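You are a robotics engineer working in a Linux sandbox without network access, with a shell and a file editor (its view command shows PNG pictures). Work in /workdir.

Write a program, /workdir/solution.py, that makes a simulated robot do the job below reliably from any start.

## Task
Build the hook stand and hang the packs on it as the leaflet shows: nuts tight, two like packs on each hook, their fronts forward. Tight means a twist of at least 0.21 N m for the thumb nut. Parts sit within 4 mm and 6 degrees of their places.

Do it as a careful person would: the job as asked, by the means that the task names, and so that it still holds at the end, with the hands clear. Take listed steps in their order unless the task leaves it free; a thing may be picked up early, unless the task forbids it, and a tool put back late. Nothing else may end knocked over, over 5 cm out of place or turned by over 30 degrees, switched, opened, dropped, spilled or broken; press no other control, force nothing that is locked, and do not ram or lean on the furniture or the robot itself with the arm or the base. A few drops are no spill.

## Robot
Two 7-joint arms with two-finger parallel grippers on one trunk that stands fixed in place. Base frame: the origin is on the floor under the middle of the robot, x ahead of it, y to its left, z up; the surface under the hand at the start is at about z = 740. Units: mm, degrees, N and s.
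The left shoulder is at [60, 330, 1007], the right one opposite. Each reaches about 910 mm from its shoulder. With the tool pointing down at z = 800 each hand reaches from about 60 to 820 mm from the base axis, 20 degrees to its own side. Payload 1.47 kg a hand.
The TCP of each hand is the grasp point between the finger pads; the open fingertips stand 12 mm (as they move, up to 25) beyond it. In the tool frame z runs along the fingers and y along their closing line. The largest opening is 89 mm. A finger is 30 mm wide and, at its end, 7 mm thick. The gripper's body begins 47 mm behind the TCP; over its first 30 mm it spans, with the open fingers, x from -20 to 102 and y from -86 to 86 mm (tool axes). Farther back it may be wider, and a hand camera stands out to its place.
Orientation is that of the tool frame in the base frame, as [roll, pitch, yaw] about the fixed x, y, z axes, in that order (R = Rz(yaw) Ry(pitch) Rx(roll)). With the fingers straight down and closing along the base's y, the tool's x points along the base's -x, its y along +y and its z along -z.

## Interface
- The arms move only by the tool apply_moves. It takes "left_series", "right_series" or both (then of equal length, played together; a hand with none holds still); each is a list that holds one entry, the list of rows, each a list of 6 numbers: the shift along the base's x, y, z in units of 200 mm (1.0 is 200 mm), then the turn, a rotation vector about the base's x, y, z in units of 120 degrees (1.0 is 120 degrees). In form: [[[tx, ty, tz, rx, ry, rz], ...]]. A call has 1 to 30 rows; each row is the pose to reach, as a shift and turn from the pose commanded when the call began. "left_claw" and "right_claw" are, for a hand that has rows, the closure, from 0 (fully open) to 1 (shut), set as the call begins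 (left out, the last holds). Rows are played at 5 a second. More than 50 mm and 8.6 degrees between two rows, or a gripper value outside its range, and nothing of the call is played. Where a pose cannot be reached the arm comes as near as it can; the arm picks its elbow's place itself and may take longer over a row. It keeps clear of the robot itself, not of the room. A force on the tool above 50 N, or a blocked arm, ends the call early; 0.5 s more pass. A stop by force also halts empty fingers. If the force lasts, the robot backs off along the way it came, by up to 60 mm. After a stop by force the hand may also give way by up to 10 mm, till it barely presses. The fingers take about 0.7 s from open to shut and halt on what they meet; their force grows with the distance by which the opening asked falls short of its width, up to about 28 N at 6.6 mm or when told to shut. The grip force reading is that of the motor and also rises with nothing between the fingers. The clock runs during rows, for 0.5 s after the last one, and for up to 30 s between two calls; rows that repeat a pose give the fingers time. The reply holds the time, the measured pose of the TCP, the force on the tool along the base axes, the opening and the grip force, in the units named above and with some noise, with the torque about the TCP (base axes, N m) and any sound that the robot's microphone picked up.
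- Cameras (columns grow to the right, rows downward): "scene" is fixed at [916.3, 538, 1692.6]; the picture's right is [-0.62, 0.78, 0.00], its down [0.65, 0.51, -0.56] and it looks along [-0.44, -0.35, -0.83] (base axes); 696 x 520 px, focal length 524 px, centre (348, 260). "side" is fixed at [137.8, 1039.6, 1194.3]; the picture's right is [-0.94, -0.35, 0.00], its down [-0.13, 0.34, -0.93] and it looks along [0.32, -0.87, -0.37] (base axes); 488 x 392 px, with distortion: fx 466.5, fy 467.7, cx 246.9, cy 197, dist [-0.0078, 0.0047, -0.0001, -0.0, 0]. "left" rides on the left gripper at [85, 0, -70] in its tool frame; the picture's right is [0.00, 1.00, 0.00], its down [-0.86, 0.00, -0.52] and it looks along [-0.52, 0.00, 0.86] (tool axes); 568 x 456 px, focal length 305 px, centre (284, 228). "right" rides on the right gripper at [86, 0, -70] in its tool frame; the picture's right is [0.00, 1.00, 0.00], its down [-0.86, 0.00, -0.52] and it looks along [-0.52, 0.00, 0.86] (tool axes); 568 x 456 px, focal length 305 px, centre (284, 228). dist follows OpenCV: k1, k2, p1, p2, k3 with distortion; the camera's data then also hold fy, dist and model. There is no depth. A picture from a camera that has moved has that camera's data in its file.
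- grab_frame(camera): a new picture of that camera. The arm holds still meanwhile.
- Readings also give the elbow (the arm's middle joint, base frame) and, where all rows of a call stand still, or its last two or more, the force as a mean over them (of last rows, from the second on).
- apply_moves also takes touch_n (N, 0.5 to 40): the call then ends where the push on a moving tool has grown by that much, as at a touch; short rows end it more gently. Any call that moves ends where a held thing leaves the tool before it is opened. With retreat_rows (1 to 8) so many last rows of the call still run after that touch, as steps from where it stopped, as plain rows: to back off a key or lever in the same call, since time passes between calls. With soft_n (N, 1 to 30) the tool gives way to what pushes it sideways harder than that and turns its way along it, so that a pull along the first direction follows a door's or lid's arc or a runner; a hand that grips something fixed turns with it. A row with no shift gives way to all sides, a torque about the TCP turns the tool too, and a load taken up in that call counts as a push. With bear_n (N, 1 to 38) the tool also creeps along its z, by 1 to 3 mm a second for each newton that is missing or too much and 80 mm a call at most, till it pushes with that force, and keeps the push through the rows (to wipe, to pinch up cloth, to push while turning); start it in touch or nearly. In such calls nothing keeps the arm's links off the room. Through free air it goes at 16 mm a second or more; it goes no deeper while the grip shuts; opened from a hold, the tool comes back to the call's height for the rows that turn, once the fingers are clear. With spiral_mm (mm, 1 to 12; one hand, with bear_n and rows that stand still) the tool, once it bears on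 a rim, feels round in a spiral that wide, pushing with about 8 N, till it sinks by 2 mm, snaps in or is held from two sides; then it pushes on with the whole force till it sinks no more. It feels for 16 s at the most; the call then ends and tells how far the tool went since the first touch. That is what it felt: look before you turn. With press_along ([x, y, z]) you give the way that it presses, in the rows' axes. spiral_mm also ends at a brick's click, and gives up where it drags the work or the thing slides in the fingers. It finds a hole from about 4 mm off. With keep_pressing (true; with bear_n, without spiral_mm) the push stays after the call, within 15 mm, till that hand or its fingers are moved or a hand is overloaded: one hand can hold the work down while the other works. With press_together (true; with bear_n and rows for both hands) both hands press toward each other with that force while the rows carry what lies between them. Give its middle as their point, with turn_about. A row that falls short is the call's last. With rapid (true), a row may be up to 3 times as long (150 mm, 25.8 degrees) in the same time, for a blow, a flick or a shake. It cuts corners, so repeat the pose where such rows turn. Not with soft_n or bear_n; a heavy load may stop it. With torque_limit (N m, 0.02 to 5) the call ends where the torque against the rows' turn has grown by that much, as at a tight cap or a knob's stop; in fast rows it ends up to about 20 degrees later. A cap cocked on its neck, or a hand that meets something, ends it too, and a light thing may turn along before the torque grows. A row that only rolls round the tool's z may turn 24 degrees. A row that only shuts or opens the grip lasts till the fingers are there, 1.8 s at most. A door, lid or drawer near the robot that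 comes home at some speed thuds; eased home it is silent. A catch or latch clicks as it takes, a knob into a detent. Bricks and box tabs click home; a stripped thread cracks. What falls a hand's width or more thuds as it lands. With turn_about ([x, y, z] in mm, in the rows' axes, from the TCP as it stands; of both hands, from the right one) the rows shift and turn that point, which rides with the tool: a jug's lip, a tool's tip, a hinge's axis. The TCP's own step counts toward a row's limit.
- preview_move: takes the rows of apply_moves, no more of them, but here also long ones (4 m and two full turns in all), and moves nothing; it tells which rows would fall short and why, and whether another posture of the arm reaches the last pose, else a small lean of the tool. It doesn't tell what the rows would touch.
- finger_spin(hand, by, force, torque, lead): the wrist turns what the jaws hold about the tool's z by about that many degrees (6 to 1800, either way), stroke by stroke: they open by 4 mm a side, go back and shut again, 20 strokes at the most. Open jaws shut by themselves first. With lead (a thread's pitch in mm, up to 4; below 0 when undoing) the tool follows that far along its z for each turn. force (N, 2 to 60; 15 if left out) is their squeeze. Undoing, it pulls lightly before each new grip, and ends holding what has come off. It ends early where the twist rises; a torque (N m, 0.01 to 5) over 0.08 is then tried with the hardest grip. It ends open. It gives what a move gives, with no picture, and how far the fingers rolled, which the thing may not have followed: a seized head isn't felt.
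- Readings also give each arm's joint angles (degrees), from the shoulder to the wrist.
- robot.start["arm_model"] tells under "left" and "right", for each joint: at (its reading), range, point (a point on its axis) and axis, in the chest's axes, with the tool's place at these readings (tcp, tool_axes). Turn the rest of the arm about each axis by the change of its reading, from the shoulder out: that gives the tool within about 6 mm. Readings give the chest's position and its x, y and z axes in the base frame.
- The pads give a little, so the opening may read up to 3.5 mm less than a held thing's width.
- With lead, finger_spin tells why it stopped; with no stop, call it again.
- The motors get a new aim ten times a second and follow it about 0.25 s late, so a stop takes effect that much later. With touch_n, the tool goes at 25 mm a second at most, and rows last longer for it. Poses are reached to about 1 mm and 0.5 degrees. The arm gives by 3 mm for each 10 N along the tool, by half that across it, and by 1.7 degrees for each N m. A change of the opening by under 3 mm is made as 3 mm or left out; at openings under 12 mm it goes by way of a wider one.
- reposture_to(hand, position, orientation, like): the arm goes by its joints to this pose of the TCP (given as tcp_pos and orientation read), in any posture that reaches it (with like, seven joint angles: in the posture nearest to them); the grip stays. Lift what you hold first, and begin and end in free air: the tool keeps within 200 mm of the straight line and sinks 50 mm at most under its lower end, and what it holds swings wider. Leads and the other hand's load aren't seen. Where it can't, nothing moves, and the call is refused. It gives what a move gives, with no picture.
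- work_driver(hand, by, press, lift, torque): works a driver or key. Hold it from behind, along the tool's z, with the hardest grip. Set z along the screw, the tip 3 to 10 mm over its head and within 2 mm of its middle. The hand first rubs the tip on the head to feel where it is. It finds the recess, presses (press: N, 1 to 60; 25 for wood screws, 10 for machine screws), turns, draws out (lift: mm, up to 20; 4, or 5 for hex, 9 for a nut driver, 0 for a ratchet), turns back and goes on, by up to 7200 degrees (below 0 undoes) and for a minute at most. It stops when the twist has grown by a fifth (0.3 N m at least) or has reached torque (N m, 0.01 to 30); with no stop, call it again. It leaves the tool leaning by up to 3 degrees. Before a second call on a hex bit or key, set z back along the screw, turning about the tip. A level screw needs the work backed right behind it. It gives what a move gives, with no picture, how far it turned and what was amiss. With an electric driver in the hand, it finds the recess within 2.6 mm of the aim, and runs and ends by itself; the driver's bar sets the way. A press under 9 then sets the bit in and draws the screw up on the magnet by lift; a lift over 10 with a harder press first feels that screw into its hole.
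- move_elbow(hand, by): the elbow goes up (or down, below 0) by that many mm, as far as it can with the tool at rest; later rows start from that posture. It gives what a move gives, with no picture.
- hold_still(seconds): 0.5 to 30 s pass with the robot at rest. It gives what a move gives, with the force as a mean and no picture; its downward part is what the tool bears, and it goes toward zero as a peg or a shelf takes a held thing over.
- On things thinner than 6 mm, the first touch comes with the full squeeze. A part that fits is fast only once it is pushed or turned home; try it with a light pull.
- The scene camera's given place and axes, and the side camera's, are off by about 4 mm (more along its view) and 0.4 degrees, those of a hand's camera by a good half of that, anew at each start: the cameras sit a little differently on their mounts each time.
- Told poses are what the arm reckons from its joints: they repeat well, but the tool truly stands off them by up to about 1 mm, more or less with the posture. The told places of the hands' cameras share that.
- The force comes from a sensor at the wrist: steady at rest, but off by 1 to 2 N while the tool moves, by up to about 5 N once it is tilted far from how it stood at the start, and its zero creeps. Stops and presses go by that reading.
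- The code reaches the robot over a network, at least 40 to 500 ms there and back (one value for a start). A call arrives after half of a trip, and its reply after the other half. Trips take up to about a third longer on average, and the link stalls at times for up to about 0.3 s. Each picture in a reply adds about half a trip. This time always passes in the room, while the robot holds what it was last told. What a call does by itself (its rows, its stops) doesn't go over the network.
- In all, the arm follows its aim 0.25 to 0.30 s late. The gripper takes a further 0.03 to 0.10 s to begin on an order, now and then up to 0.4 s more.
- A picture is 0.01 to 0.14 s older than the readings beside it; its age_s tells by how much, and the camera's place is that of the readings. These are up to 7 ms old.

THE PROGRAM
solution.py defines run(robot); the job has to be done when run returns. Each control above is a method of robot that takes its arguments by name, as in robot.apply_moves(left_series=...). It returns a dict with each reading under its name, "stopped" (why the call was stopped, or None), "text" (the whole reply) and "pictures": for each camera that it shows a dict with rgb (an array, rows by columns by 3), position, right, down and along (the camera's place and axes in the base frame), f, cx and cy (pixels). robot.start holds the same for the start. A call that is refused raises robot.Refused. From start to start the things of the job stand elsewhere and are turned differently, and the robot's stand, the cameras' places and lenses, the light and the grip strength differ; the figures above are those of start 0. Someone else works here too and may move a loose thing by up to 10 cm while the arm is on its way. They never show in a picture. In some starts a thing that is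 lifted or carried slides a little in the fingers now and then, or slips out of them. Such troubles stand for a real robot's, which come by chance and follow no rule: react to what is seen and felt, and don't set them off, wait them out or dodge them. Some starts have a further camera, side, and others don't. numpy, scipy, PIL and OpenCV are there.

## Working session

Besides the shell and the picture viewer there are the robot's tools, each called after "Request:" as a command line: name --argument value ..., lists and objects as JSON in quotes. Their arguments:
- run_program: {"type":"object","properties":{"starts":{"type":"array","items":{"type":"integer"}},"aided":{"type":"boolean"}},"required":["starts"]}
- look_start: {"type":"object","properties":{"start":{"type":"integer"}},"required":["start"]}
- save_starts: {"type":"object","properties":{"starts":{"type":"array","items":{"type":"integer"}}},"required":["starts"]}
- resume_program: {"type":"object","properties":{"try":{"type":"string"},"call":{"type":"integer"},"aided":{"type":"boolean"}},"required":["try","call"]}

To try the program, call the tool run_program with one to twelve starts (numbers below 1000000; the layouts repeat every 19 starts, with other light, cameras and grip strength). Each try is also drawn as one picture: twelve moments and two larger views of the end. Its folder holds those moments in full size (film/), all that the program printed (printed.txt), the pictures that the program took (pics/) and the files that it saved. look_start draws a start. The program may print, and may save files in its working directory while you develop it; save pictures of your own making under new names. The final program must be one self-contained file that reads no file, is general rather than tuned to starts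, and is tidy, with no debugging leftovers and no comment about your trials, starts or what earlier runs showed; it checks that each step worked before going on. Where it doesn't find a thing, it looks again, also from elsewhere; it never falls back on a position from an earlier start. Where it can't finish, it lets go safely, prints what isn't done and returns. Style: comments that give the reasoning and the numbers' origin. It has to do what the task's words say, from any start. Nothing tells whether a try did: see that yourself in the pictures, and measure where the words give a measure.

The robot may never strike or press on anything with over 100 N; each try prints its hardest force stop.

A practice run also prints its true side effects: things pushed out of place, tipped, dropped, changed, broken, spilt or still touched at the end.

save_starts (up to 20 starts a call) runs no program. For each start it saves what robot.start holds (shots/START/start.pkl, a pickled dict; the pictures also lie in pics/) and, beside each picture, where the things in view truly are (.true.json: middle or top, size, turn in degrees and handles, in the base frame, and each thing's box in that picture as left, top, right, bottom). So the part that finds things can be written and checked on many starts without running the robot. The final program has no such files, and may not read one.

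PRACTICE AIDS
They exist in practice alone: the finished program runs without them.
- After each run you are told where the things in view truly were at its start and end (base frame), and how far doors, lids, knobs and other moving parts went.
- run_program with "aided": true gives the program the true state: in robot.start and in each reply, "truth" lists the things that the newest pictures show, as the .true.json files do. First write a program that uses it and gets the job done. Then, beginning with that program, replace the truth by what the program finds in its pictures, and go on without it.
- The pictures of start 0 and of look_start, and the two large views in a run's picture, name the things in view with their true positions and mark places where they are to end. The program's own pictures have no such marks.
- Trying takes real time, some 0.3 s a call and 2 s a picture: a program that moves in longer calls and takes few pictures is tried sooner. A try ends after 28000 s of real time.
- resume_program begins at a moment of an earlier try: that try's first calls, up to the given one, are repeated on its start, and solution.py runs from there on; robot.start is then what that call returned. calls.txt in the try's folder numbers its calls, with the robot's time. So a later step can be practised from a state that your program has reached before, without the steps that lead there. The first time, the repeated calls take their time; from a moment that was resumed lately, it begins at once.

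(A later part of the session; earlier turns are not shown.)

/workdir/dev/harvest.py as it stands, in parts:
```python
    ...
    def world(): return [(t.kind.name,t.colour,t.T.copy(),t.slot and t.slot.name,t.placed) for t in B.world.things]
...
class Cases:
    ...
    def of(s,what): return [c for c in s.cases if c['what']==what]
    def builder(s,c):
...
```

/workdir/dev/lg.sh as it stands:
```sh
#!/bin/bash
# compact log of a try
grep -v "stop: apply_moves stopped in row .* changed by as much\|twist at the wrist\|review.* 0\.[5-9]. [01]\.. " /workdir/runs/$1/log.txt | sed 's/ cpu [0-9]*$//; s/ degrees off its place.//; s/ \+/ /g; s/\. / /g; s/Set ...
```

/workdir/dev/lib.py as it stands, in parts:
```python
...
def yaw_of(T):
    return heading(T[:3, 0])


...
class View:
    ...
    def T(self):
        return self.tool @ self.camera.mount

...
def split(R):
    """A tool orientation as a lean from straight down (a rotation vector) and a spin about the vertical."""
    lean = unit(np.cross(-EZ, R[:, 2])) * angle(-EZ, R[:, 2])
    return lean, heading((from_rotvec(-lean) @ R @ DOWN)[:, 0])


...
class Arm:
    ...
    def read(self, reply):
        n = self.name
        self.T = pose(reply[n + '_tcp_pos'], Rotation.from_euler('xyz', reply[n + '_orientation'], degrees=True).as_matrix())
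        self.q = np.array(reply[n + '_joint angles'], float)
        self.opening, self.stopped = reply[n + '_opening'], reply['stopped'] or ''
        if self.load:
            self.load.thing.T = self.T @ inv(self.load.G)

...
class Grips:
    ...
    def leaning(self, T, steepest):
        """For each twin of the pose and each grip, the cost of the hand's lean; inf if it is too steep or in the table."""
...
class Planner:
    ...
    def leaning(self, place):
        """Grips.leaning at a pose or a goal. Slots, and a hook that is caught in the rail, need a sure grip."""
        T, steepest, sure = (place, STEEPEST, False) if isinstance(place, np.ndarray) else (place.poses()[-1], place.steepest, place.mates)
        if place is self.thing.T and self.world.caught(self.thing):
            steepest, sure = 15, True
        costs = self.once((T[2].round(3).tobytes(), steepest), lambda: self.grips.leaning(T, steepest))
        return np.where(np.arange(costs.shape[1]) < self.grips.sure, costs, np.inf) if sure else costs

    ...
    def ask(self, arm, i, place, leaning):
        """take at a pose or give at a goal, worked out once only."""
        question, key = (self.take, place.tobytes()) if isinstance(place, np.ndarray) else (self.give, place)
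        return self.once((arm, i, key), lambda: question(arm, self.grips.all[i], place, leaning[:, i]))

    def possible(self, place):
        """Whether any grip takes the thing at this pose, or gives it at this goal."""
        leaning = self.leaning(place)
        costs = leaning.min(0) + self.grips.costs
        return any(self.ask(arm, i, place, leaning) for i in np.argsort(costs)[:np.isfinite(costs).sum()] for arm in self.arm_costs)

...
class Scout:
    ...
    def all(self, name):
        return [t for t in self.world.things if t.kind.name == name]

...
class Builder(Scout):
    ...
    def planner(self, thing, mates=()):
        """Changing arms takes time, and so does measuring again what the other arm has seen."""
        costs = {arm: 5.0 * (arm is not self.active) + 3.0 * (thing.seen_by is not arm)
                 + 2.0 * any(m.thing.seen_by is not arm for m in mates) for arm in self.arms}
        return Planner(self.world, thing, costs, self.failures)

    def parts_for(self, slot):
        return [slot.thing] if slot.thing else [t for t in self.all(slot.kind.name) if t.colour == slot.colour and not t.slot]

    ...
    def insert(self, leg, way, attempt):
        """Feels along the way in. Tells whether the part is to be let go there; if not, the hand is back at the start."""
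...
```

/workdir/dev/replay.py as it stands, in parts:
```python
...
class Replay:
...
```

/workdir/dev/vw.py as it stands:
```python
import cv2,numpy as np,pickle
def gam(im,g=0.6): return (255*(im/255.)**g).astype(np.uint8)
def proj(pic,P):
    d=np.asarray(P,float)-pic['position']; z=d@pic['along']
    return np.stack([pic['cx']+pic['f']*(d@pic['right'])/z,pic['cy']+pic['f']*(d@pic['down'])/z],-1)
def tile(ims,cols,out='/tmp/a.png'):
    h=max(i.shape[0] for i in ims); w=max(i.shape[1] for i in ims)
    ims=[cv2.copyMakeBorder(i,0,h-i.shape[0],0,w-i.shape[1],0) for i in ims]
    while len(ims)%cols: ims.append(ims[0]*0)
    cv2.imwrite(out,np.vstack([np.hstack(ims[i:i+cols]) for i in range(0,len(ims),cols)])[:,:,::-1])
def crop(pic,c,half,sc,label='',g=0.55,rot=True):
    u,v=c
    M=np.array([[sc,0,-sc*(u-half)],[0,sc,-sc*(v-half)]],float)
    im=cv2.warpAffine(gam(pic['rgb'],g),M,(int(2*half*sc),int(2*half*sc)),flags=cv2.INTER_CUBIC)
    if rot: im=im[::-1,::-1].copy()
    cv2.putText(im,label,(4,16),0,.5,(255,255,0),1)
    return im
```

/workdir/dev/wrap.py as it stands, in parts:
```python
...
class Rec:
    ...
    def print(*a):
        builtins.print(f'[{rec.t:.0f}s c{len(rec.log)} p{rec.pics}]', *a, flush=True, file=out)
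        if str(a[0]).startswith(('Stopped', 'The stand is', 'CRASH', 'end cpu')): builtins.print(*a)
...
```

```bash
cd /workdir; python3 dev/calls.py 016_start4 278 310; cat dev/calls.py dev/film.py
```

```text
278 pic 88
279 apply_ 2 [0.1 0.  0.2] {} tcp [719.6 -26.3 896.2] F [0.5 0.4 0.1] open 88.8 g 0.1  
280 pic 89
281 apply_ 23 [ 18.5 123.9 -38.8] {'left_claw': 32.8} tcp [738.4  97.6 857.9] F [ 0.6 -0.1 -0.2] open 32.4 g 0.0  
282 pic 90
283 apply_ 28 [ -17.2 -101.8  -79.2] {'touch_n': 5} tcp [721.3  -4.  778.8] F [ 0.8  0.  -0.1] open 32.4 g 0.0  
284 apply_ 2 [0. 0. 0.] {'left_claw': 14.8} tcp [721.4  -3.8 778.8] F [0.6 0.  0.3] open 22.8 g 28.0  
285 apply_ 10 [ 9.6 59.2  8. ] {'touch_n': 8} tcp [731.   55.5 787. ] F [ 0.6 -0.1  0. ] open 22.8 g 27.1  
286 apply_ 17 [ 5.  31.3 64.4] {'touch_n': 10} tcp [736.1  86.1 851.6] F [ 0.3  0.1 -0.1] open 22.8 g 27.7  
287 apply_ 8 [-120.8   16.1  149. ] {} tcp [615.2 102.4 999.6] F [ 0.7 -0.2  0.2] open 22.8 g 27.5  
288 apply_ 7 [-55.6  22.8 140.1] {} tcp [ 559.6  125.4 1140. ] F [ 0.5 -0.2 -0.1] open 22.8 g 27.5  
289 repost 0  {} tcp [ 448.5  171.  1139.9] F [ 0.8  0.2 -0.1] open 22.8 g 27.8  
290 apply_ 15 [ -18.4 -179.3 -331.1] {} tcp [429.7  -8.2 808.7] F [ 0.3  0.1 -0.1] open 22.8 g 27.5  
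291 pic 91
292 apply_ 13 [  0.4  -0.1 -32.9] {'touch_n': 7} tcp [430.9  -8.3 778.9] F [-0.1  1.5  5.3] open 22.8 g 27.0  
293 apply_ 2 [0.6 0.  2.3] {} tcp [431.1  -8.5 779. ] F [-0.5  0.5  3. ] open 22.8 g 27.6  
294 apply_ 2 [0. 0. 0.] {'left_claw': 34.8} tcp [431.2  -8.4 777.8] F [ 0.   0.3 -0.1] open 35.2 g 0.1  
295 apply_ 4 [-10.3   6.    9.1] {} tcp [420.3  -2.  787.6] F [ 0.6  0.1 -0.1] open 35.2 g 0.0  
296 apply_ 3 [-27.5  16.1  24.2] {} tcp [393.   13.7 811.6] F [0.3 0.  0.3] open 35.2 g 0.1  
297 apply_ 9 [ 86.5 -58.5  79.5] {'left_claw': 89.0} tcp [480.1 -45.2 891. ] F [ 0.5  0.1 -0.3] open 88.8 g 0.0  
298 pic 92
299 apply_ 10 [-43.8 -56.5 -21.3] {} tcp [ 435.7 -101.5  869.7] F [0.8 0.4 0.1] open 88.8 g 0.0  
300 pic 93
301 apply_ 17 [ -2.4 -13.4  77.6] {'touch_n': 10} tcp [ 433.2 -114.8  947.5] F [0.5 0.5 0.1] open 88.8 g 0.0  
302 apply_ 4 [-37.1  58.7  52.5] {} tcp [396.3 -56.  999.4] F [0.7 0.4 0.2] open 88.8 g 0.1  
303 apply_ 7 [-39.4  45.2 140.1] {} tcp [ 356.8  -10.6 1140.4] F [0.8 0.7 0.1] open 88.8 g 0.1  
304 repost 0  {} tcp [ 335.3   13.6 1139.6] F [0.6 0.3 0. ] open 88.8 g 0.0  
305 apply_ 16 [-35.3 546.4 -59.6] {} tcp [ 300.1  560.  1080. ] F [ 0.6  0.1 -0.1] open 88.8 g 0.1  
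306 apply_ 20 [322.3 520.9 -59.3] {} tcp [ 621.9  -38.9 1020.5] F [ 0.6  0.1 -0.4] open 88.8 g 0.1  
307 pic 94
308 apply_ 7 [-24.6  53.  -21.3] {} tcp [597.3  14.  998.9] F [0.1 0.9 0.1] open 88.8 g 0.1  
309 pic 95
310 apply_ 5 [ 28.5   7.1 -32.3] {} tcp [625.5  21.2 966.8] F [ 0.6  0.2 -0.5] open 88.8 g 0.0  
"""calls.py try from to: the recorded calls"""
import sys; sys.path.insert(0,'/workdir/dev')
from replay import *
R=Replay(sys.argv[1]); np.set_printoptions(suppress=True,linewidth=200); p=0
for i,(n,a,r) in enumerate(R.log,1):
    if not isinstance(r,str): p+=len(r['pictures'])
    if int(sys.argv[2])<=i<=int(sys.argv[3]):
        if isinstance(r,str): print(i,n,r); continue
        if n=='grab_frame': print(i,'pic',p-1); continue
        h=a.get('hand') or ('left' if 'left_series' in a else 'right'); rows=a.get(h+'_series',[[]])[0]
        o={k:(round(89*(1-v),1) if 'claw' in k else v) for k,v in a.items() if 'series' not in k and k not in('hand','like','position','orientation')}
        print(i,n[:6],len(rows),np.round(np.array(rows[-1][:3])*200,1) if rows else '',o,'tcp',np.round(r[h+'_tcp_pos'],1),'F',np.round(r[h+'_wrist_force'],1),'open',r[h+'_opening'],'g',r[h+'_grasp_force'],(r['stopped'] or '')[:int(sys.argv[4]) if len(sys.argv)>4 else 60],r.get('sound','') or '')
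import sys,glob,cv2,numpy as np
sys.path.insert(0,'/workdir/dev')
from vw import *
ims=[]
for a in sys.argv[1:]:
    name,k=a.split(':'); fs=sorted(glob.glob(f'/workdir/runs/{name}/'+('film/*.png' if k[0]=='f' else 'pics/*.png')))
    if k[0]=='f': f=fs[int(k[1:])]
    else:
        from replay import Replay
        f=Replay(name).files[int(k)]
    print(f); im=gam(cv2.imread(f)[...,::-1],.7); cv2.putText(im,a,(4,16),0,.5,(255,255,0),1); ims.append(im)
tile(ims,min(len(ims),3) if len(ims)!=4 else 2)
```

```bash
cd /workdir; cat > /tmp/t1.py <<'E'
import sys; sys.path.insert(0,'/workdir/dev')
from replay import *
R=Replay(sys.argv[1]); last=None
for i,(n,a,r) in enumerate(R.log,1):
    if isinstance(r,str) or not r.get('truth'): continue
    b=[(t['name'][:12],t['centre'],t['yaw']) for t in r['truth'] if 'base' in t['name'] or 'crossbar' in t['name']]
    if int(sys.argv[2])<=i<=int(sys.argv[3]) and b!=last: print(i,n,b); last=b
E
python3 /tmp/t1.py 016_start4 230 312; python3 dev/film.py 016_start4:88 016_start4:89 016_start4:90 016_start4:91 016_start4:92 016_start4:94
```

```text
230 apply_moves [('hook stand b', [615.0, -40.0, 759.0], -90.0), ('crossbar', [661.0, -39.0, 887.0], -90.0)]
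287 apply_moves [('hook stand b', [607.0, -36.0, 759.0], -87.0), ('crossbar', [653.0, -34.0, 887.0], -87.0)]
/workdir/runs/016_start4/pics/321_left.png
/workdir/runs/016_start4/pics/323_left.png
/workdir/runs/016_start4/pics/326_left.png
/workdir/runs/016_start4/pics/335_left.png
/workdir/runs/016_start4/pics/342_left.png
/workdir/runs/016_start4/pics/352_right.png
```

View /tmp/a.png

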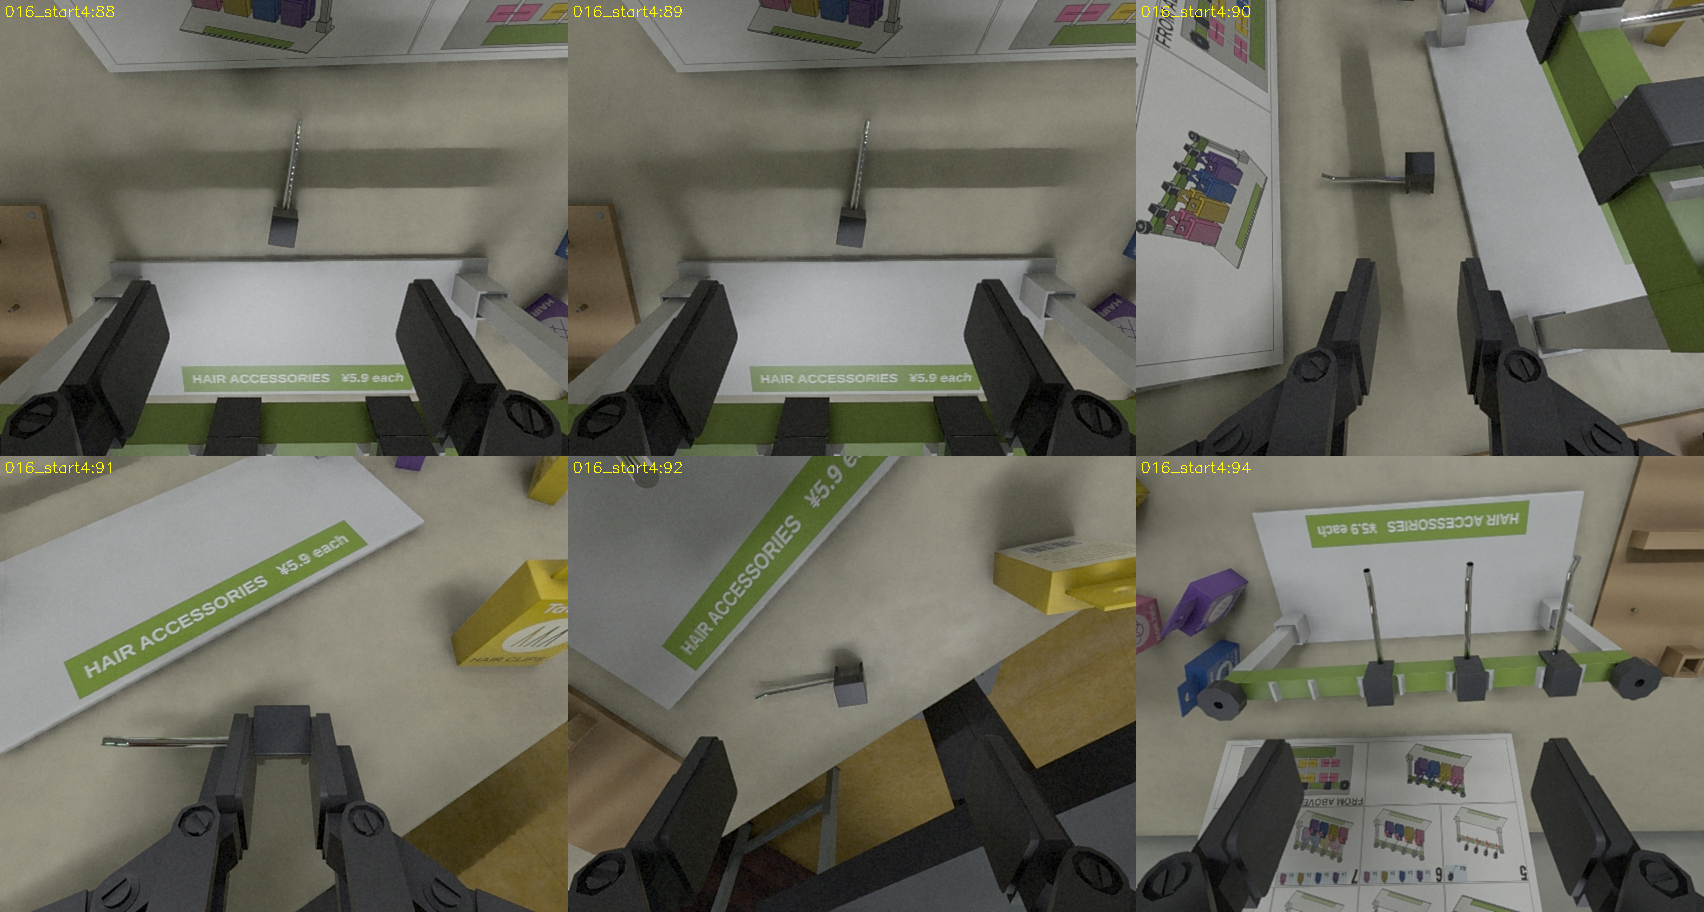

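```bash
cd /workdir; cat > /tmp/t2.py <<'E'
import sys; sys.path.insert(0,'/workdir/dev')
from replay import *
for name in sorted(glob.glob('/workdir/runs/01[356]_*')):
    name=os.path.basename(name)
    try: R=Replay(name)
    except Exception as e: continue
    print(name,len(R.log),[i for i,(n,a,r) in enumerate(R.log,1) if n=='reposture_to' and i>8])
E
python3 /tmp/t2.py; cat dev/t_route.py; cat /tmp/h1.txt /tmp/h2.txt
```

```text
013_start0 516 []
013_start1 373 [155]
013_start12 351 []
013_start14 342 [188, 266]
013_start5 269 []
013_start6 445 [168, 208, 291, 369]
013_start8 271 []
013_start9 360 [206]
016_start1 551 [271, 302, 305, 308, 311]
016_start10 510 []
016_start11 362 []
016_start13 695 [158, 400, 437]
016_start15 382 []
016_start16 549 []
016_start17 514 []
016_start18 510 []
016_start2 596 []
016_start4 371 [289, 304]
import sys; sys.path.insert(0,'/workdir/dev')
from t_plan import *
s=int(sys.argv[1]); B=builder(s); out=[]
for slot in B.slots:
    if slot.name==sys.argv[2]: break
    if not fill(B,slot,out): break
leg=B.choose(slot); arm=leg.arm
tool=leg.thing.T@leg.before@leg.grip.G
arm.aim=arm.T=shifted(tool,leg.away[-1]); arm.q=arm.joints.solve(arm.aim)
arm.load=Load(leg.thing,leg.grip.G,leg.grip.width)
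goal=slot.poses()[0]@leg.after@leg.grip.G
W=B.world
print(arm.aim[:3,3],goal[:3,3],W.clearance(arm,arm.aim,51),W.clearance(arm,goal,51))
for dz in range(0,160,10): print(dz,np.round(W.clearance(arm,shifted(goal,dz*EZ),51),1))
r=W.route(arm,goal,51); print(r and len(r))
```

```bash
cd /workdir; bash dev/lg.sh 016_start11 | tail -32; echo; bash dev/lg.sh 016_start15 | tail -25
```

```text
[260s c123 p46] The crossbar sits 1.2 mm and 0.3
[270s c127 p48] left nut [ 595 -104 740.] -> left nut cost 1.5 tilts 0 0 G [ 0 0 29.]
[452s c146 p52] The left nut sits 0.7 mm and 0.4
[461s c150 p54] left nut [466 373 748.] -> spot cost 3.4 tilts 3 0 G [ 0 0 29.]
[510s c171 p60] The right post sits 1.0 mm and 2.5
[517s c175 p62] right nut [600 -49 740.] -> right nut cost 2.8 tilts 0 0 G [ 0 0 29.]
[701s c194 p66] The right nut sits 0.9 mm and 0.6
[708s c198 p68] The crossbar sits 1.1 mm and 0.3
[715s c202 p70] right hook [340 -14 740.] -> hook 1 cost 2.4 tilts 0 0 G [ 0 0 37.]
[737s c209 p72] in hand [ 1.4 -0 -7.1] [ 0.1 -2.5 -0.2]
[755s c218 p74] The hook 1 sits 1.4 mm and 0.5
[762s c222 p76] right hook [294 138 740.] -> hook 2 cost 2.6 tilts 0 0 G [ 0 0 37.]
[800s c239 p80] The hook 2 sits 0.5 mm and 0.8
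[807s c243 p82] right hook [576 57 740.] -> hook 3 cost 4.3 tilts 8 8 G [-2 0 37.]
[846s c259 p86] The hook 3 sits 1.5 mm and 0.7
[859s c263 p88] right hook [508 242 747.] -> hook 4 cost 4.6 tilts 10 8 G [ 2 0 37.]
[893s c279 p92] The hook 4 sits 1.2 mm and 0.6
[903s c283 p94] right pink pack [ 339 -512 740.] -> back pink pack cost 3.2 tilts 0 0 G [ 0 -9 82.]
[928s c290 p96] in hand [ 1.2 -0.1 -2 ] [-0 -2 0.]
[955s c300 p98] The back pink pack sits 2.7 mm and 0.7
[971s c304 p100] right yellow pack [ 358 -204 740.] -> back yellow pack cost 3.6 tilts 0 0 G [ 0 -9 82.]
[991s c311 p102] in hand [ 0.7 0.1 -1.6] [ 0.1 -1.2 0 ]
[1019s c321 p104] The back yellow pack sits 1.8 mm and 1.0
[1019s c321 p104] ! no grip brings a part to the place of the back blue pack.
[1065s c329 p108] ! no grip brings a part to the place of the back blue pack.
[1110s c337 p112] ! no grip brings a part to the place of the back blue pack.
[1154s c345 p116] ! no grip brings a part to the place of the back blue pack.
[1198s c353 p120] ! no grip brings a part to the place of the back blue pack.
[1239s c361 p124] ! no grip brings a part to the place of the back blue pack.
[1239s c361 p124] Stopped: the back blue pack cannot be put in place.
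[1272s c362 p124] 
[1272s c362 p124] end

[692s c233 p82] right nut [509 173 748.] -> right nut cost 2.0 tilts 0 0 G [ 0 0 29.]
[873s c252 p86] The right nut sits 1.2 mm and 0.9
[873s c252 p86] left hook [582 384 740.] -> hook 1 cost 7.5 tilts 0 0 G [ 0 0 37.]
[922s c270 p90] The hook 1 sits 1.5 mm and 0.9
[932s c274 p92] left hook [609 224 739.] -> hook 2 cost 8.6 tilts 22 23 G [ 6 0 36.]
[955s c280 p93] stop: apply_moves stopped in row 10 (left hand): the held thing left the tool; the commanded pose is now the
[955s c280 p93] ! the hook slipped out of the fingers.
[955s c280 p93] The hook is not where it was.
[1044s c305 p105] left hook [470 123 748.] -> hook 2 cost 11.6 tilts 7 8 G [-3 0 44.]
[1068s c314 p107] in hand [ 0.6 -0.1 -3.3] [0 2 0.]
[1086s c323 p109] The hook 2 sits 0.9 mm and 0.4
[1086s c323 p109] left hook [439 295 748.] -> spot cost 6.4 tilts 0 0 G [ 0 -17 43.]
[1118s c331 p111] in hand [ -9.1 0.1 -11.1] [-0 18 0.]
[1137s c341 p114] examine hook: moved 10.1 mm 0 deg, up [-0 0 1.]
[1137s c341 p114] left hook [719 240 740.] -> hook 3 cost 8.8 tilts 22 22 G [-6 0 36.]
[1182s c358 p118] The hook 3 sits 0.6 mm and 0.5
[1182s c358 p118] ! no grip brings a part to the place of the hook 4.
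[1201s c364 p120] ! no grip brings a part to the place of the hook 4.
[1210s c368 p122] ! no grip brings a part to the place of the hook 4.
[1218s c372 p124] ! no grip brings a part to the place of the hook 4.
[1224s c376 p126] ! no grip brings a part to the place of the hook 4.
[1229s c380 p128] ! no grip brings a part to the place of the hook 4.
[1229s c380 p128] Stopped: the hook 4 cannot be put in place.
[1238s c382 p128] 
[1238s c382 p128] end
```

```bash
cd /workdir; grep -c "slipped out" runs/01[356]_*/log.txt; grep -h "slipped out" runs/01[356]_*/log.txt; cat /tmp/h1.txt /tmp/h2.txt; cat dev/t_plan.py; cat dev/mock.py | head -120
```

```text
runs/013_start0/log.txt:0
runs/013_start1/log.txt:0
runs/013_start12/log.txt:1
runs/013_start14/log.txt:1
runs/013_start5/log.txt:1
runs/013_start6/log.txt:2
runs/013_start8/log.txt:0
runs/013_start9/log.txt:1
runs/015_start15/log.txt:0
runs/015_start16/log.txt:0
runs/015_start18/log.txt:0
runs/015_start2/log.txt:0
runs/015_start21/log.txt:0
runs/015_start24/log.txt:0
runs/015_start34/log.txt:0
runs/015_start35/log.txt:0
runs/015_start43/log.txt:0
runs/015_start5/log.txt:0
runs/015_start53/log.txt:0
runs/015_start62/log.txt:0
runs/016_start1/log.txt:1
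runs/016_start10/log.txt:0
runs/016_start11/log.txt:0
runs/016_start13/log.txt:3
runs/016_start15/log.txt:3
runs/016_start16/log.txt:0
runs/016_start17/log.txt:0
runs/016_start18/log.txt:0
runs/016_start2/log.txt:0
runs/016_start3/log.txt:0
runs/016_start4/log.txt:0
runs/016_start7/log.txt:0
[949s c288 p98] Setback: the hook slipped out of the fingers.
[214s c93 p37] Setback: the post slipped out of the fingers.
[736s c218 p73] Setback: the hook slipped out of the fingers.
[270s c112 p43] Setback: the bar slipped out of the fingers.
[610s c193 p68] Setback: the nut slipped out of the fingers.
[945s c289 p93] Setback: the hook slipped out of the fingers.
[1007s c273 p87] Setback: the hook slipped out of the fingers.
[597s c189 p63] Setback: the nut slipped out of the fingers.
[685s c222 p73] Setback: the nut slipped out of the fingers.
[1339s c402 p125] Setback: the yellow pack slipped out of the fingers.
[183s c74 p31] Setback: the post slipped out of the fingers.
[398s c167 p60] Setback: the bar slipped out of the fingers.
[955s c280 p93] Setback: the hook slipped out of the fingers.
import os; os.environ['OMP_NUM_THREADS']=os.environ['OPENBLAS_NUM_THREADS']='1'
import sys,pickle,time; sys.path.insert(0,'/workdir/dev')
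from lib import *
def builder(s):
    w=pickle.load(open(f'/workdir/dev/world{s}.pkl','rb'))
    class R: start=w['start']
    B=Builder(R); B.world.things=[Thing(KINDS[n],c,T) for n,c,T in w['things']]; B.world.table=Solid(w['table'],-1e4,1e4)
    B.base=B.all('base')[0]; B.slots=leaflet_steps(B.base); B.active=B.arms[0]
    for a in B.arms: a.aim=a.T=a.parking; a.q=a.joints.solve(a.T)
    return B
def tilts(leg):
    a,b=leg.thing.T@leg.before@leg.grip.G,leg.goal.poses()[-1]@leg.after@leg.grip.G
    return f"{angle(a[:3,2],-EZ):.0f}/{angle(b[:3,2],-EZ):.0f}"
def fill(B,slot,out):
    for k in range(5):
        t0=time.time()
        try: leg=B.choose(slot)
        except Trouble: out.append(f'FAIL:{slot.name}({time.time()-t0:.0f}s)'); return False
        dt=time.time()-t0; tl=tilts(leg)
        out.append(f"{leg.arm.name[0].upper()}{leg.thing.kind.name[0] if leg.thing.shape is not POST else 'o'}{'' if leg.goal is slot else '>spot'+'^'*(leg.goal.spare>0)}{leg.cost:.0f}"+('' if tl=='0/0' else f'[{tl}]')+(f'({dt:.0f}s)' if dt>1.5 else ''))
        B.active=leg.arm; leg.thing.T=leg.goal.poses()[-1] if leg.goal.mates else leg.goal.T; leg.thing.seen_by=leg.arm
        for m in leg.goal.mates: m.thing.seen_by=leg.arm
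        if leg.goal is slot: slot.thing=leg.thing; leg.thing.slot=slot; leg.thing.placed=True; return True
    out.append('LOOP:'+slot.name); return False
if __name__=='__main__':
    for s in map(int,sys.argv[1:]):
        B=builder(s); out=[]
        for slot in B.slots:
            if not fill(B,slot,out): break
        print(s,' '.join(out),flush=True)
"""offline stand-in for the robot: flat-shaded pictures, no real physics. usage: mock.py layout [slip prob] [seed]"""
import os; os.environ['OMP_NUM_THREADS']=os.environ['OPENBLAS_NUM_THREADS']='1'
import sys,pickle,time; sys.path.insert(0,'/workdir/dev')
from lib import *
import lib
cv2.setNumThreads(1)
TAB=np.array([120,112,95.])
def hue(h,d,b=0): return TAB*np.exp(np.array([d*np.cos(np.radians(h)),0,d*np.sin(np.radians(h))])+b)
COL={k:hue(v[0],.65,-.25) for k,v in HUES.items()}
COL.update(wood=TAB*np.exp([.2,0,-.15])*.8,grey=TAB*np.exp([0,0,.15])*1.3,dark=np.array([25,25,27.]),white=TAB*np.exp([0,0,.12])*1.6)
def painted(t):
    n=t.kind.name; S=t.shape.solids
    if n=='base': return [(s,COL['white']*.85) for s in S]+[(Solid(BASE_LABEL,PLATE-.5,PLATE+.03),COL['green'])]+[(box(x-10.4,x+10.4,34.6,55.4,38,39.03),COL['white']*.45) for x in (-146,146)]
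    if n=='easel': return [(S[0],COL['white']),(Solid(LEAFLET_LABEL,-.5,.3,LEAFLET),COL['green']),(Solid(rectangle(22,181,17,85.5),-.5,.1,LEAFLET),COL['white']*.7)]
    if n=='bar': return [(S[0],COL['green'])]+[(s,COL['white']) for s in S[1:]]
    if n=='hook': return [(s,COL['dark']) for s in S[:3]]+[(s,COL['white']*1.2) for s in S[3:]]
    if n=='pack': return [(s,COL[t.colour]) for s in S]+[(box(-25.9,25.9,10,10.95,0,70),COL['white']),(rod((0,-1.03,PACK_HOLE),(0,1.03,PACK_HOLE),6),TAB)]
    return [(s,COL[t.colour]) for s in S]
class Refused(Exception): pass
class Mock:
    Refused=Refused
    def __init__(s,layout,slip=0,seed=0):
        w=pickle.load(open(f'/workdir/dev/world{layout}.pkl','rb')); s.start=w['start']; s.rng=np.random.default_rng(seed); s.slip=slip
        s.W=World(); s.W.things=[Thing(KINDS[n],c,T) for n,c,T in w['things']]; s.table=Solid(w['table'],700,740)
        s.paint={t:painted(t) for t in s.W.things}
        s.arms={n:Arm(s,n) for n in ('left','right')}; s.held={n:None for n in s.arms}; s.t=0; s.pics=0; s.calls=0; s.hits=0
        s.base=[t for t in s.W.things if t.shape is BASE][0]; s.slots=leaflet_steps(s.base); s.doom=None; s.moves=0
        s.uv=np.stack(np.meshgrid(np.arange(568.),np.arange(456.)),-1); s.d=np.concatenate([(s.uv-(283.5,227.5))/305,np.ones((456,568,1))],-1).astype(np.float32)
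        s.noise=s.rng.normal(0,1.2,(456,568,3)).astype(np.float32)
    def reply(s,stopped=None):
        r=dict(stopped=stopped,text='',t=s.t); s.calls+=1
        for n,a in s.arms.items():
            r[n+'_tcp_pos']=a.T[:3,3].copy(); r[n+'_orientation']=Rotation.from_matrix(a.T[:3,:3]).as_euler('xyz',degrees=True); r[n+'_joint angles']=a.q; r[n+'_opening']=a.opening
        return r
    def grab_frame(s,camera):
        a=s.arms[camera]; C=a.T@MOUNT; o=C[:3,3]; rays=s.d@C[:3,:3].T.astype(np.float32); s.pics+=1; s.t+=.3
        z=np.full((456,568),1e9,np.float32); im=np.empty((456,568,3),np.float32); im[:]=(70,50,20)
        items=[(s.table,TAB,np.eye(4))]+[(so,c,t.T) for t in s.W.things for so,c in s.paint[t]]+[(so,np.array([18,18,18.]),a.T) for so in hand_shape(a.opening)[1].solids]
        for so,c,T in items:
            q=carry(inv(C)@T,so.V)
            if q[:,2].max()<5: continue
            if q[:,2].min()<5: x0,y0,x1,y1=0,0,568,456
            else:
                uv=q[:,:2]/q[:,2:]*305+(283.5,227.5); x0,y0=np.maximum(uv.min(0).astype(int)-1,0); x1,y1=np.minimum(uv.max(0).astype(int)+2,(568,456))
                if x1<=x0 or y1<=y0: continue
            N=(so.N@T[:3,:3].T).astype(np.float32); room=(so.D-so.N@carry(inv(T),o)).astype(np.float32)
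            R=rays[y0:y1,x0:x1]; near=np.zeros(R.shape[:2],np.float32); far=near+1e9; sh=near.copy()
            for n,r in zip(N,room):
                rate=R@n+np.float32(1e-12); t=r/rate; m=(rate<0)&(t>near); near[m]=t[m]; sh[m]=.78+.22*n[2]+.14*n[0]+.07*n[1]
                np.minimum(far,np.where(rate>0,t,1e9),out=far)
            m=(near<far)&(near>0)&(near<z[y0:y1,x0:x1]); z[y0:y1,x0:x1][m]=near[m]; im[y0:y1,x0:x1][m]=sh[m][:,None]*c
        rgb=np.clip(cv2.GaussianBlur(im,(0,0),.7)+s.noise,0,255).astype(np.uint8); s.last=rgb
        return dict(pictures={camera:dict(rgb=rgb,f=305.,cx=284,cy=228,right=C[:3,0],down=C[:3,1],along=C[:3,2])})
    def seat(s,t):
        for sl in s.slots:
            if sl.kind is t.kind and all(m.thing for m in sl.mates) and sl.thing in (None,t):
                P=sl.poses()[-1]; h=PACK_HOLE if t.shape is PACK else SADDLE_ROOF if t.shape is HOOK else 0; d=(carry(t.T,(0,0,h))-carry(P,(0,0,h)))
                if norm(d[:2])<(12 if t.shape is PACK else 2.5) and tilt_of(t.T)<6 and -5<d[2]<12: return sl,P
        return None,None
    def fall(s,t,wild):
        xy=t.middle[:2]
        for k in range(300):
            R=max((R@S[:3,:3] for R in t.kind.rests for S in t.kind.twins),key=lambda R:R[2]@t.T[2,:3])
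            R=from_rotvec(unit(np.cross(t.T[:3,:3]@R[2],EZ))*angle(t.T[:3,:3]@R[2],EZ))@t.T[:3,:3]
            if wild: R=turn(EZ,s.rng.uniform(0,360) if t.shape is not BAR else yaw_of(t.T)+s.rng.normal(0,10+k))@t.kind.rests[s.rng.integers(len(t.kind.rests))]
            p=xy+(s.rng.normal(0,15+k,2) if wild else 0); T=t.kind.resting(R,p,level_under(np.r_[p,0],s.W.things)+.02)
            if not wild or (s.W.gap(t.shape,[T],[t])>-.01 and s.table.distance(np.r_[p,720])<-19): break
        if not wild and apart(T,t.T)[0]>3: print('   ## released from a height',t,np.round(apart(T,t.T),1))
        t.T=T
    def claw(s,n,w):
        a=s.arms[n]
        if s.held[n]:
            t,G,width=s.held[n]
            if w<width: return
            s.held[n]=None; s.doom=None; sl,P=s.seat(t)
            if sl:
                sl.thing=t; t.slot=sl; t.T=min((t.T@S for S in t.kind.alike),key=lambda S:apart(S,P)[1])
                if t.shape is not PACK: t.T=P
            else: s.fall(t,False)
        else:
            tip=fingertip(w)
            g=np.stack(np.meshgrid(np.arange(-15,15.1,2),np.arange(tip-43,tip,2)),-1).reshape(-1,2)
            for t in s.W.things:
                if not t.kind.loose or norm(t.middle-a.T[:3,3])>200 or w>=a.opening: continue
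                y=np.arange(-a.opening/2,a.opening/2,.4); P=np.stack(np.broadcast_arrays(g[:,None,0],y[None],g[:,None,1]),-1)
                ins=(t.shape.distance(carry(inv(t.T)@a.T,P))<0).any(0)
                if ins.any() and np.ptp(y[ins])>w:
                    t.T=shifted(t.T,-a.T[:3,1]*(y[ins].min()+y[ins].max())/2); a.opening=np.ptp(y[ins]); s.held[n]=(t,inv(t.T)@a.T,a.opening); s.asked=w
                    if t.slot: t.slot.thing=None; t.slot=None
                    s.doom=s.rng.integers(5,30) if s.rng.random()<s.slip else None
                    return
        a.opening=w
    def apply_moves(s,touch_n=None,**k):
        n='left' if 'left_series' in k else 'right'; a=s.arms[n]; rows=k[n+'_series'][0]; assert 1<=len(rows)<=30
        if n+'_claw' in k: s.claw(n,(1-k[n+'_claw'])*89)
        A=prev=a.aim; s.t+=.8; stop=None; hit=False
        for r in rows:
            T=pose(A[:3,3]+np.array(r[:3])*200,from_rotvec(np.array(r[3:])*120)@A[:3,:3]); d,w=apart(T,prev); prev=T
            if (d>50 or w>8.6) and not k.get('rapid'): raise Refused(f'row {d} {w}')
            s.t+=max(.2,d/25) if touch_n else .2
            q=a.joints.solve(T,-4,a.q)
            if q is None and abs(a.q[2])<30: print('   ## out of reach',n,T[:3,3].round(),a.q.round())
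            a.q=a.q if q is None else q; a.aim=a.T=T; t=None
            if s.held[n]:
                t,G,_=s.held[n]; t.T=T@inv(G); sl,P=s.seat(t)
                up=(P[2,3]+(6 if t.shape is NUT else 0)-t.T[2,3]) if sl else level_under(t.middle,s.W.things)-lowest(t.shape,t.T)
                if up>0:
                    a.T=shifted(T,up*EZ); t.T=a.T@inv(G)
                    if up>3.3 and touch_n: a.aim=a.T; stop='force on the tool changed'; break
                elif not touch_n and d>10 and s.W.gap(t.shape,[t.T],[t])<-1 and not hit: print('   ## load hits',t,t.T[:3,3].round()); hit=True; s.hits+=1
                if s.doom is not None:
                    s.doom-=1
                    if s.doom<0: s.held[n]=s.doom=None; s.fall(t,True); a.opening=s.asked; stop='the held thing left the tool'; print('   ## slip',t,t.middle.round(),'up',t.T[2,:3].round(1)); break
            room=s.W.hand_room(a.opening,[a.T],[t])
            if room<-.3 and not hit: print('   ## hand hits',n,round(room,1),a.T[:3,3].round()); hit=True; s.hits+=1
            if s.slip and not s.held[n] and s.moves<2 and s.rng.random()<.004:
                c=min((t for t in s.W.things if t.kind.loose and not t.slot and t.shape is not POST),key=lambda t:norm(t.middle-T[:3,3]),default=None)
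                if c and norm(c.middle-T[:3,3])>130:
                    S=turned(shifted(c.T,np.r_[s.rng.uniform(-70,70,2),0]),turn(EZ,s.rng.uniform(-40,40)),c.middle)
                    if s.W.gap(c.shape,[S],[c])>10 and s.table.distance(np.r_[S[:2,3],720])<-19: c.T=S; s.moves+=1; print('   ## moved',c)
```

```bash
cd /workdir; sed -n 120,160p dev/mock.py; cat dev/t_rest.py; sleep 240; cat /tmp/h1.txt /tmp/h2.txt
```

```text
                    if s.W.gap(c.shape,[S],[c])>10 and s.table.distance(np.r_[S[:2,3],720])<-19: c.T=S; s.moves+=1; print('   ## moved',c)
        return s.reply(stop)
    def reposture_to(s,hand,position,orientation,like=None):
        a=s.arms[hand]; a.aim=a.T=pose(position,Rotation.from_euler('xyz',orientation,degrees=True).as_matrix()); a.q=np.array(like); s.t+=5; return s.reply()
    def finger_spin(s,hand,**k):
        a=s.arms[hand]; s.claw(hand,41); a.aim=a.T=shifted(a.T,-6*EZ); s.t+=150; return s.reply('the twist at the wrist rose to the torque asked for')
if __name__=='__main__':
    m=Mock(int(sys.argv[1]),float(sys.argv[2]) if len(sys.argv)>2 else 0,int(sys.argv[3]) if len(sys.argv)>3 else 0)
    tr=Builder.transfer
    def transfer(self,leg):
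        a,b=leg.thing.T@leg.before@leg.grip.G,leg.goal.poses()[-1]@leg.after@leg.grip.G
        print(f"[{m.t:.0f}s cpu {time.process_time():.0f}] {leg.arm.name} {leg.thing} -> {getattr(leg.goal,'name','spot')} cost {leg.cost:.1f} tilts {angle(a[:3,2],-EZ):.0f} {angle(b[:3,2],-EZ):.0f}",flush=True); tr(self,leg)
    Builder.transfer=transfer
    lib.print=lambda *a: None if (' sits ' in a[0] and float(a[0].split(' sits ')[1].split()[0])<1.5) or a[0].startswith('review') else print(*a,flush=True)
    try: run(m)
    finally: cv2.imwrite('/tmp/mock.png',m.last[...,::-1])
    print('layout',sys.argv[1:],'sim',round(m.t),'pics',m.pics,'calls',m.calls,'cpu',round(time.process_time()),'hits',m.hits,'filled',sum(sl.thing is not None and sl.thing.colour==sl.colour for sl in m.slots))
"""each kind dropped in each rest near its start place or the stand: can the planner recover?"""
import sys; sys.path.insert(0,'/workdir/dev')
from t_plan import *
s=int(sys.argv[1]); rng=np.random.default_rng(int(sys.argv[2]))
B=builder(s); done=set()
for slot in B.slots:
    if slot.kind.name not in done or slot.name in ('right nut','hook 4','front yellow pack'):
        done.add(slot.kind.name)
        things=B.parts_for(slot); thing=things[0]; others=things[1:]
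        for o in others: o.colour='x'
        T0=thing.T
        for ri,R in enumerate(thing.kind.rests):
            for near in (T0[:2,3],slot.poses()[-1][:2,3]):
                for k in range(500):
                    p=near+rng.normal(0,30+k,2); T=thing.kind.resting(turn(EZ,rng.uniform(0,360))@R,p,level_under(np.r_[p,0],B.world.things)+.02)
                    if B.world.gap(thing.shape,[T],[thing])>-.01 and B.world.table.distance(np.r_[p,720])<-30: break
                save=[(t,t.T) for t in B.world.things]; thing.T=T; out=[]
                fill(B,slot,out); print(s,slot.name,'up',R[2].round().astype(int),p.round(),' '.join(out),flush=True)
                for t,X in save: t.T=X
                slot.thing=thing.slot=None
        for o in others: o.colour=slot.colour
    fill(B,slot,[])
016_start11 125 337 362
016_start2 235 581 596
016_start4 110 328 371
016_start15 125 368 382
```

```bash
cd /workdir; cat > /tmp/t3.py <<'E'
import sys; sys.path.insert(0,'/workdir/dev')
from harvest import *
import lib as L
from lib import *
np.set_printoptions(suppress=True,linewidth=200,precision=1)
C=Cases(sys.argv[1],L); c=[c for c in C.of('choose') if c.get('failed')][0]; B=C.builder(c)
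for t in B.world.things: print(t,t.T[:3,3],round(yaw_of(t.T)),t.T[2,:3],t.slot and t.slot.name)
print(B.world.table.V[:4,:2])
slot=[s for s in B.slots if s.name==c['slot']][0]
for t in B.parts_for(slot):
    p=B.planner(t,slot.mates); print(t,p.possible(slot),p.possible(t.T))
    for place in (slot,t.T):
        le=p.leaning(place)
        for arm in B.arms:
            ok=[i for i in np.flatnonzero(np.isfinite(le.min(0))) if p.ask(arm,i,place,le)]
            print(arm.name,len(ok),[(p.grips.all[i].G[:3,3].round().tolist(),p.grips.all[i].G[:3,2].round(2).tolist(),p.grips.all[i].G[:3,0].round(1).tolist()) for i in ok[:4]])
E
python3 /tmp/t3.py 016_start11; python3 /tmp/t3.py 016_start15
```

```text
base [464.4 -38.8 740. ] -90 [ 0. -0.  1.] base
board [555.  315.1 740. ] -90 [-0.  0.  1.] None
bar [509.8 -39.2 875.4] -90 [-0. -0.  1.] crossbar
easel [697.5 -98.8 740. ] -90 [ 0. -0.  1.] None
pink pack [490.2  60.8 792.9] -90 [-0.  0.  1.] back pink pack
pink pack [ 376.3 -410.6  740. ] -21 [-0.  0.  1.] None
yellow pack [490.2  -7.1 793.6] -90 [0. 0. 1.] back yellow pack
yellow pack [ 529.5 -251.5  740. ] 141 [-0. -0.  1.] None
blue pack [ 483.4 -340.1  740. ] 82 [-0.  0.  1.] None
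blue pack [ 311.4 -305.4  740. ] 177 [0. 0. 1.] None
purple pack [ 610.1 -229.4  740. ] -47 [ 0. -0.  1.] None
purple pack [ 437.5 -463.1  740. ] 177 [0. 0. 1.] None
nut [510.5 106.2 894.6] -89 [-0. -0.  1.] left nut
nut [ 508.9 -184.6  894.9] -87 [-0. -0.  1.] right nut
hook [509.7  -6.6 876.2] -90 [0. 0. 1.] hook 2
hook [509.9 -70.7 876. ] -89 [-0.  0.  1.] hook 3
hook [ 510.5 -137.5  875. ] -90 [-0.  0.  1.] hook 4
hook [509.1  60.6 875.9] -90 [0. 0. 1.] hook 1
post [ 508.  -185.1  746.5] -87 [-0. -0.  1.] right post
post [509.1 105.7 746.7] -89 [0. 0. 1.] left post
[[ 231. -641.]
 [ 933. -641.]
 [ 933.  571.]
 [ 231.  571.]]
blue pack False True
left 0 []
right 0 []
left 0 []
right 388 [([0.0, -5.0, 77.0], [0.0, 0.0, -1.0], [0.0, -1.0, 0.0]), ([0.0, -5.0, 82.0], [0.0, 0.0, -1.0], [0.0, -1.0, 0.0]), ([0.0, -5.0, 84.0], [0.0, 0.0, -1.0], [0.0, -1.0, 0.0]), ([0.0, -7.0, 77.0], [0.0, 0.13, -0.99], [0.0, -1.0, -0.1])]
blue pack False True
left 0 []
right 0 []
left 7 [([0.0, -26.0, 42.0], [0.0, 0.71, -0.71], [-0.0, 0.7, 0.7]), ([0.0, -26.0, 70.0], [0.0, 0.71, -0.71], [-0.0, 0.7, 0.7]), ([0.0, -26.0, 42.0], [0.0, 0.71, -0.71], [0.0, -0.7, -0.7]), ([0.0, -26.0, 70.0], [0.0, 0.71, -0.71], [0.0, -0.7, -0.7])]
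right 498 [([0.0, -5.0, 77.0], [0.0, 0.0, -1.0], [-0.0, 1.0, 0.0]), ([0.0, -5.0, 82.0], [0.0, 0.0, -1.0], [-0.0, 1.0, 0.0]), ([0.0, -5.0, 84.0], [0.0, 0.0, -1.0], [-0.0, 1.0, 0.0]), ([0.0, -5.0, 77.0], [0.0, 0.0, -1.0], [0.0, -1.0, 0.0])]
base [444.2 -76.8 739.9] -90 [0. 0. 1.] base
board [554.3 264.8 740. ] -90 [-0.  0.  1.] None
easel [ 684.1 -101.6  740. ] -91 [-0. -0.  1.] None
pink pack [ 511.3 -348.3  740. ] 144 [-0. -0.  1.] None
pink pack [ 308.6 -361.3  740. ] -100 [ 0. -0.  1.] None
yellow pack [ 432.4 -289.1  740. ] -152 [-0.  0.  1.] None
yellow pack [ 583.4 -201.5  740. ] 130 [-0.  0.  1.] None
blue pack [ 449.4 -504.8  740. ] -150 [0. 0. 1.] None
blue pack [ 291.3 -276.4  740. ] -45 [-0.  0.  1.] None
purple pack [ 299.4 -463.6  740. ] -140 [0. 0. 1.] None
purple pack [ 620.6 -376.9  740. ] 144 [-0.  0.  1.] None
nut [488.8  69.5 895.2] -90 [ 0. -0.  1.] left nut
nut [ 488.8 -223.1  894.8] -89 [-0. -0.  1.] right nut
hook [ 487.7 -109.6  875.6] -90 [-0.  0.  1.] hook 3
hook [488.1 -44.7 875.4] -90 [-0.  0.  1.] hook 2
hook [488.4  20.7 875. ] -91 [-0.  0.  1.] hook 1
post [488.7  69.  747.3] -90 [ 0. -0.  1.] left post
post [ 488.5 -223.4  746.5] -89 [-0. -0.  1.] right post
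bar [487.2 -76.8 875.2] -90 [ 0. -0.  1.] crossbar
hook [880.4 190.9 749.9] -50 [1. 0. 0.] None
[[ 231. -689.]
 [ 930. -689.]
 [ 930.  517.]
 [ 231.  517.]]
hook True False
left 35 [([0.0, 0.0, 37.0], [0.0, 0.0, -1.0], [-1.0, 0.0, 0.0]), ([0.0, 0.0, 44.0], [0.0, 0.0, -1.0], [-1.0, 0.0, 0.0]), ([0.0, 0.0, 50.0], [0.0, 0.0, -1.0], [-1.0, 0.0, 0.0]), ([0.0, 0.0, 37.0], [0.0, 0.0, -1.0], [1.0, -0.0, 0.0])]
right 63 [([0.0, 0.0, 37.0], [0.0, 0.0, -1.0], [-1.0, 0.0, 0.0]), ([0.0, 0.0, 44.0], [0.0, 0.0, -1.0], [-1.0, 0.0, 0.0]), ([0.0, 0.0, 50.0], [0.0, 0.0, -1.0], [-1.0, 0.0, 0.0]), ([0.0, 0.0, 37.0], [0.0, 0.0, -1.0], [1.0, -0.0, 0.0])]
left 0 []
right 0 []
```

```bash
cd /workdir; cat > /tmp/t4.py <<'E'
import sys; sys.path.insert(0,'/workdir/dev')
from replay import *
np.set_printoptions(suppress=True,linewidth=200,precision=0)
for name in sorted(glob.glob('/workdir/runs/01[36]_*')):
    name=os.path.basename(name)
    try: R=Replay(name)
    except Exception as e: continue
    L=open(R.dir+'/log.txt').read().split('\n')
    for j,l in enumerate(L):
        if 'slipped out' in l:
            c=int(l.split(' c')[1].split()[0]); n,a,r=R.log[c-1]; h='left' if 'left_series' in a else 'right'
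            prev=[x for x in L[:j] if '->' in x][-1]; nxt=[x for x in L[j:] if '->' in x or 'Stopped' in x][:1]
            print(name,prev.split('] ',1)[1].split(' cost')[0],'| at',np.array(r[h+'_tcp_pos']),len(a[h+'_series'][0]),(r['stopped'] or '')[:18],'touch' if 'touch_n' in a else '','|',nxt[0].split('] ',1)[1].split(' G ')[0] if nxt else '')
E
python3 /tmp/t4.py; cat /tmp/h1.txt /tmp/h2.txt
```

```text
013_start12 left hook [626. 199. 747.] -> hook 3 | at [640. 123. 976.] 22 stopped in row 10   | left hook [770. 300. 739.] -> spot cost 2.2 tilts 2 0
013_start14 left post [555. 280. 748.] -> right post | at [575. 128. 973.] 19 stopped in row 8 (  | Stopped: the right post cannot be put in place.
013_start5 left hook [473. 388. 748.] -> hook 3 | at [448. 405. 890.] 25 stopped in row 5 (  | left hook [264. 196. 740.] -> hook 3 cost 4.6 tilts 7 8
013_start6 left bar [365. -44. 740.] -> crossbar | at [365. -44. 810.] 7 stopped in row 7 (  | left bar [367. -43. 740.] -> crossbar cost 3.4 tilts 0 0
013_start6 right nut [467. 129. 748.] -> right nut | at [ 442. -114.  974.] 14 stopped in row 10   | Stopped: the right nut cannot be put in place.
013_start9 left hook [480. 327. 748.] -> hook 4 | at [583.  43. 983.] 17 stopped in row 14   | Stopped: the hook 4 cannot be put in place.
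016_start1 left hook [666. 121. 740.] -> spot | at [354.   1. 813.] 7 stopped in row 7 (  | left hook [401.   9. 750.] -> spot cost 4.2 tilts 0 0
016_start13 right nut [420. 100. 740.] -> right nut | at [491.  42. 935.] 23 stopped in row 9 (  | right nut [548.  36. 765.] -> spot cost 28.6 tilts 60 30
016_start13 right nut [428.  45. 753.] -> spot | at [416.  23. 806.] 7 stopped in row 6 ( touch | right nut [464.  70. 741.] -> right nut cost 3.7 tilts 4 0
016_start13 left yellow pack [709.  62. 740.] -> spot | at [408.  21. 832.] 9 stopped in row 7 (  | right yellow pack [ 613. -291.  740.] -> spot cost 5.6 tilts 0 0
016_start15 left post [555. 300. 748.] -> left post | at [ 554.  300. 1061.] 17 stopped in row 5 (  | left post [555. 231. 748.] -> left post cost 0.3 tilts 0 0
016_start15 left bar [312. -74. 740.] -> crossbar | at [313. -74. 797.] 7 stopped in row 5 ( touch | left bar [312. -74. 740.] -> crossbar cost 4.2 tilts 0 0
016_start15 left hook [609. 224. 739.] -> hook 2 | at [594. 146. 968.] 26 stopped in row 10   | left hook [470. 123. 748.] -> hook 2 cost 11.6 tilts 7 8
016_start11 125 337 362
016_start2 235 581 596
016_start16 206 532 549
016_start4 110 328 371
016_start15 125 368 382
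016_start17 207 501 514
```

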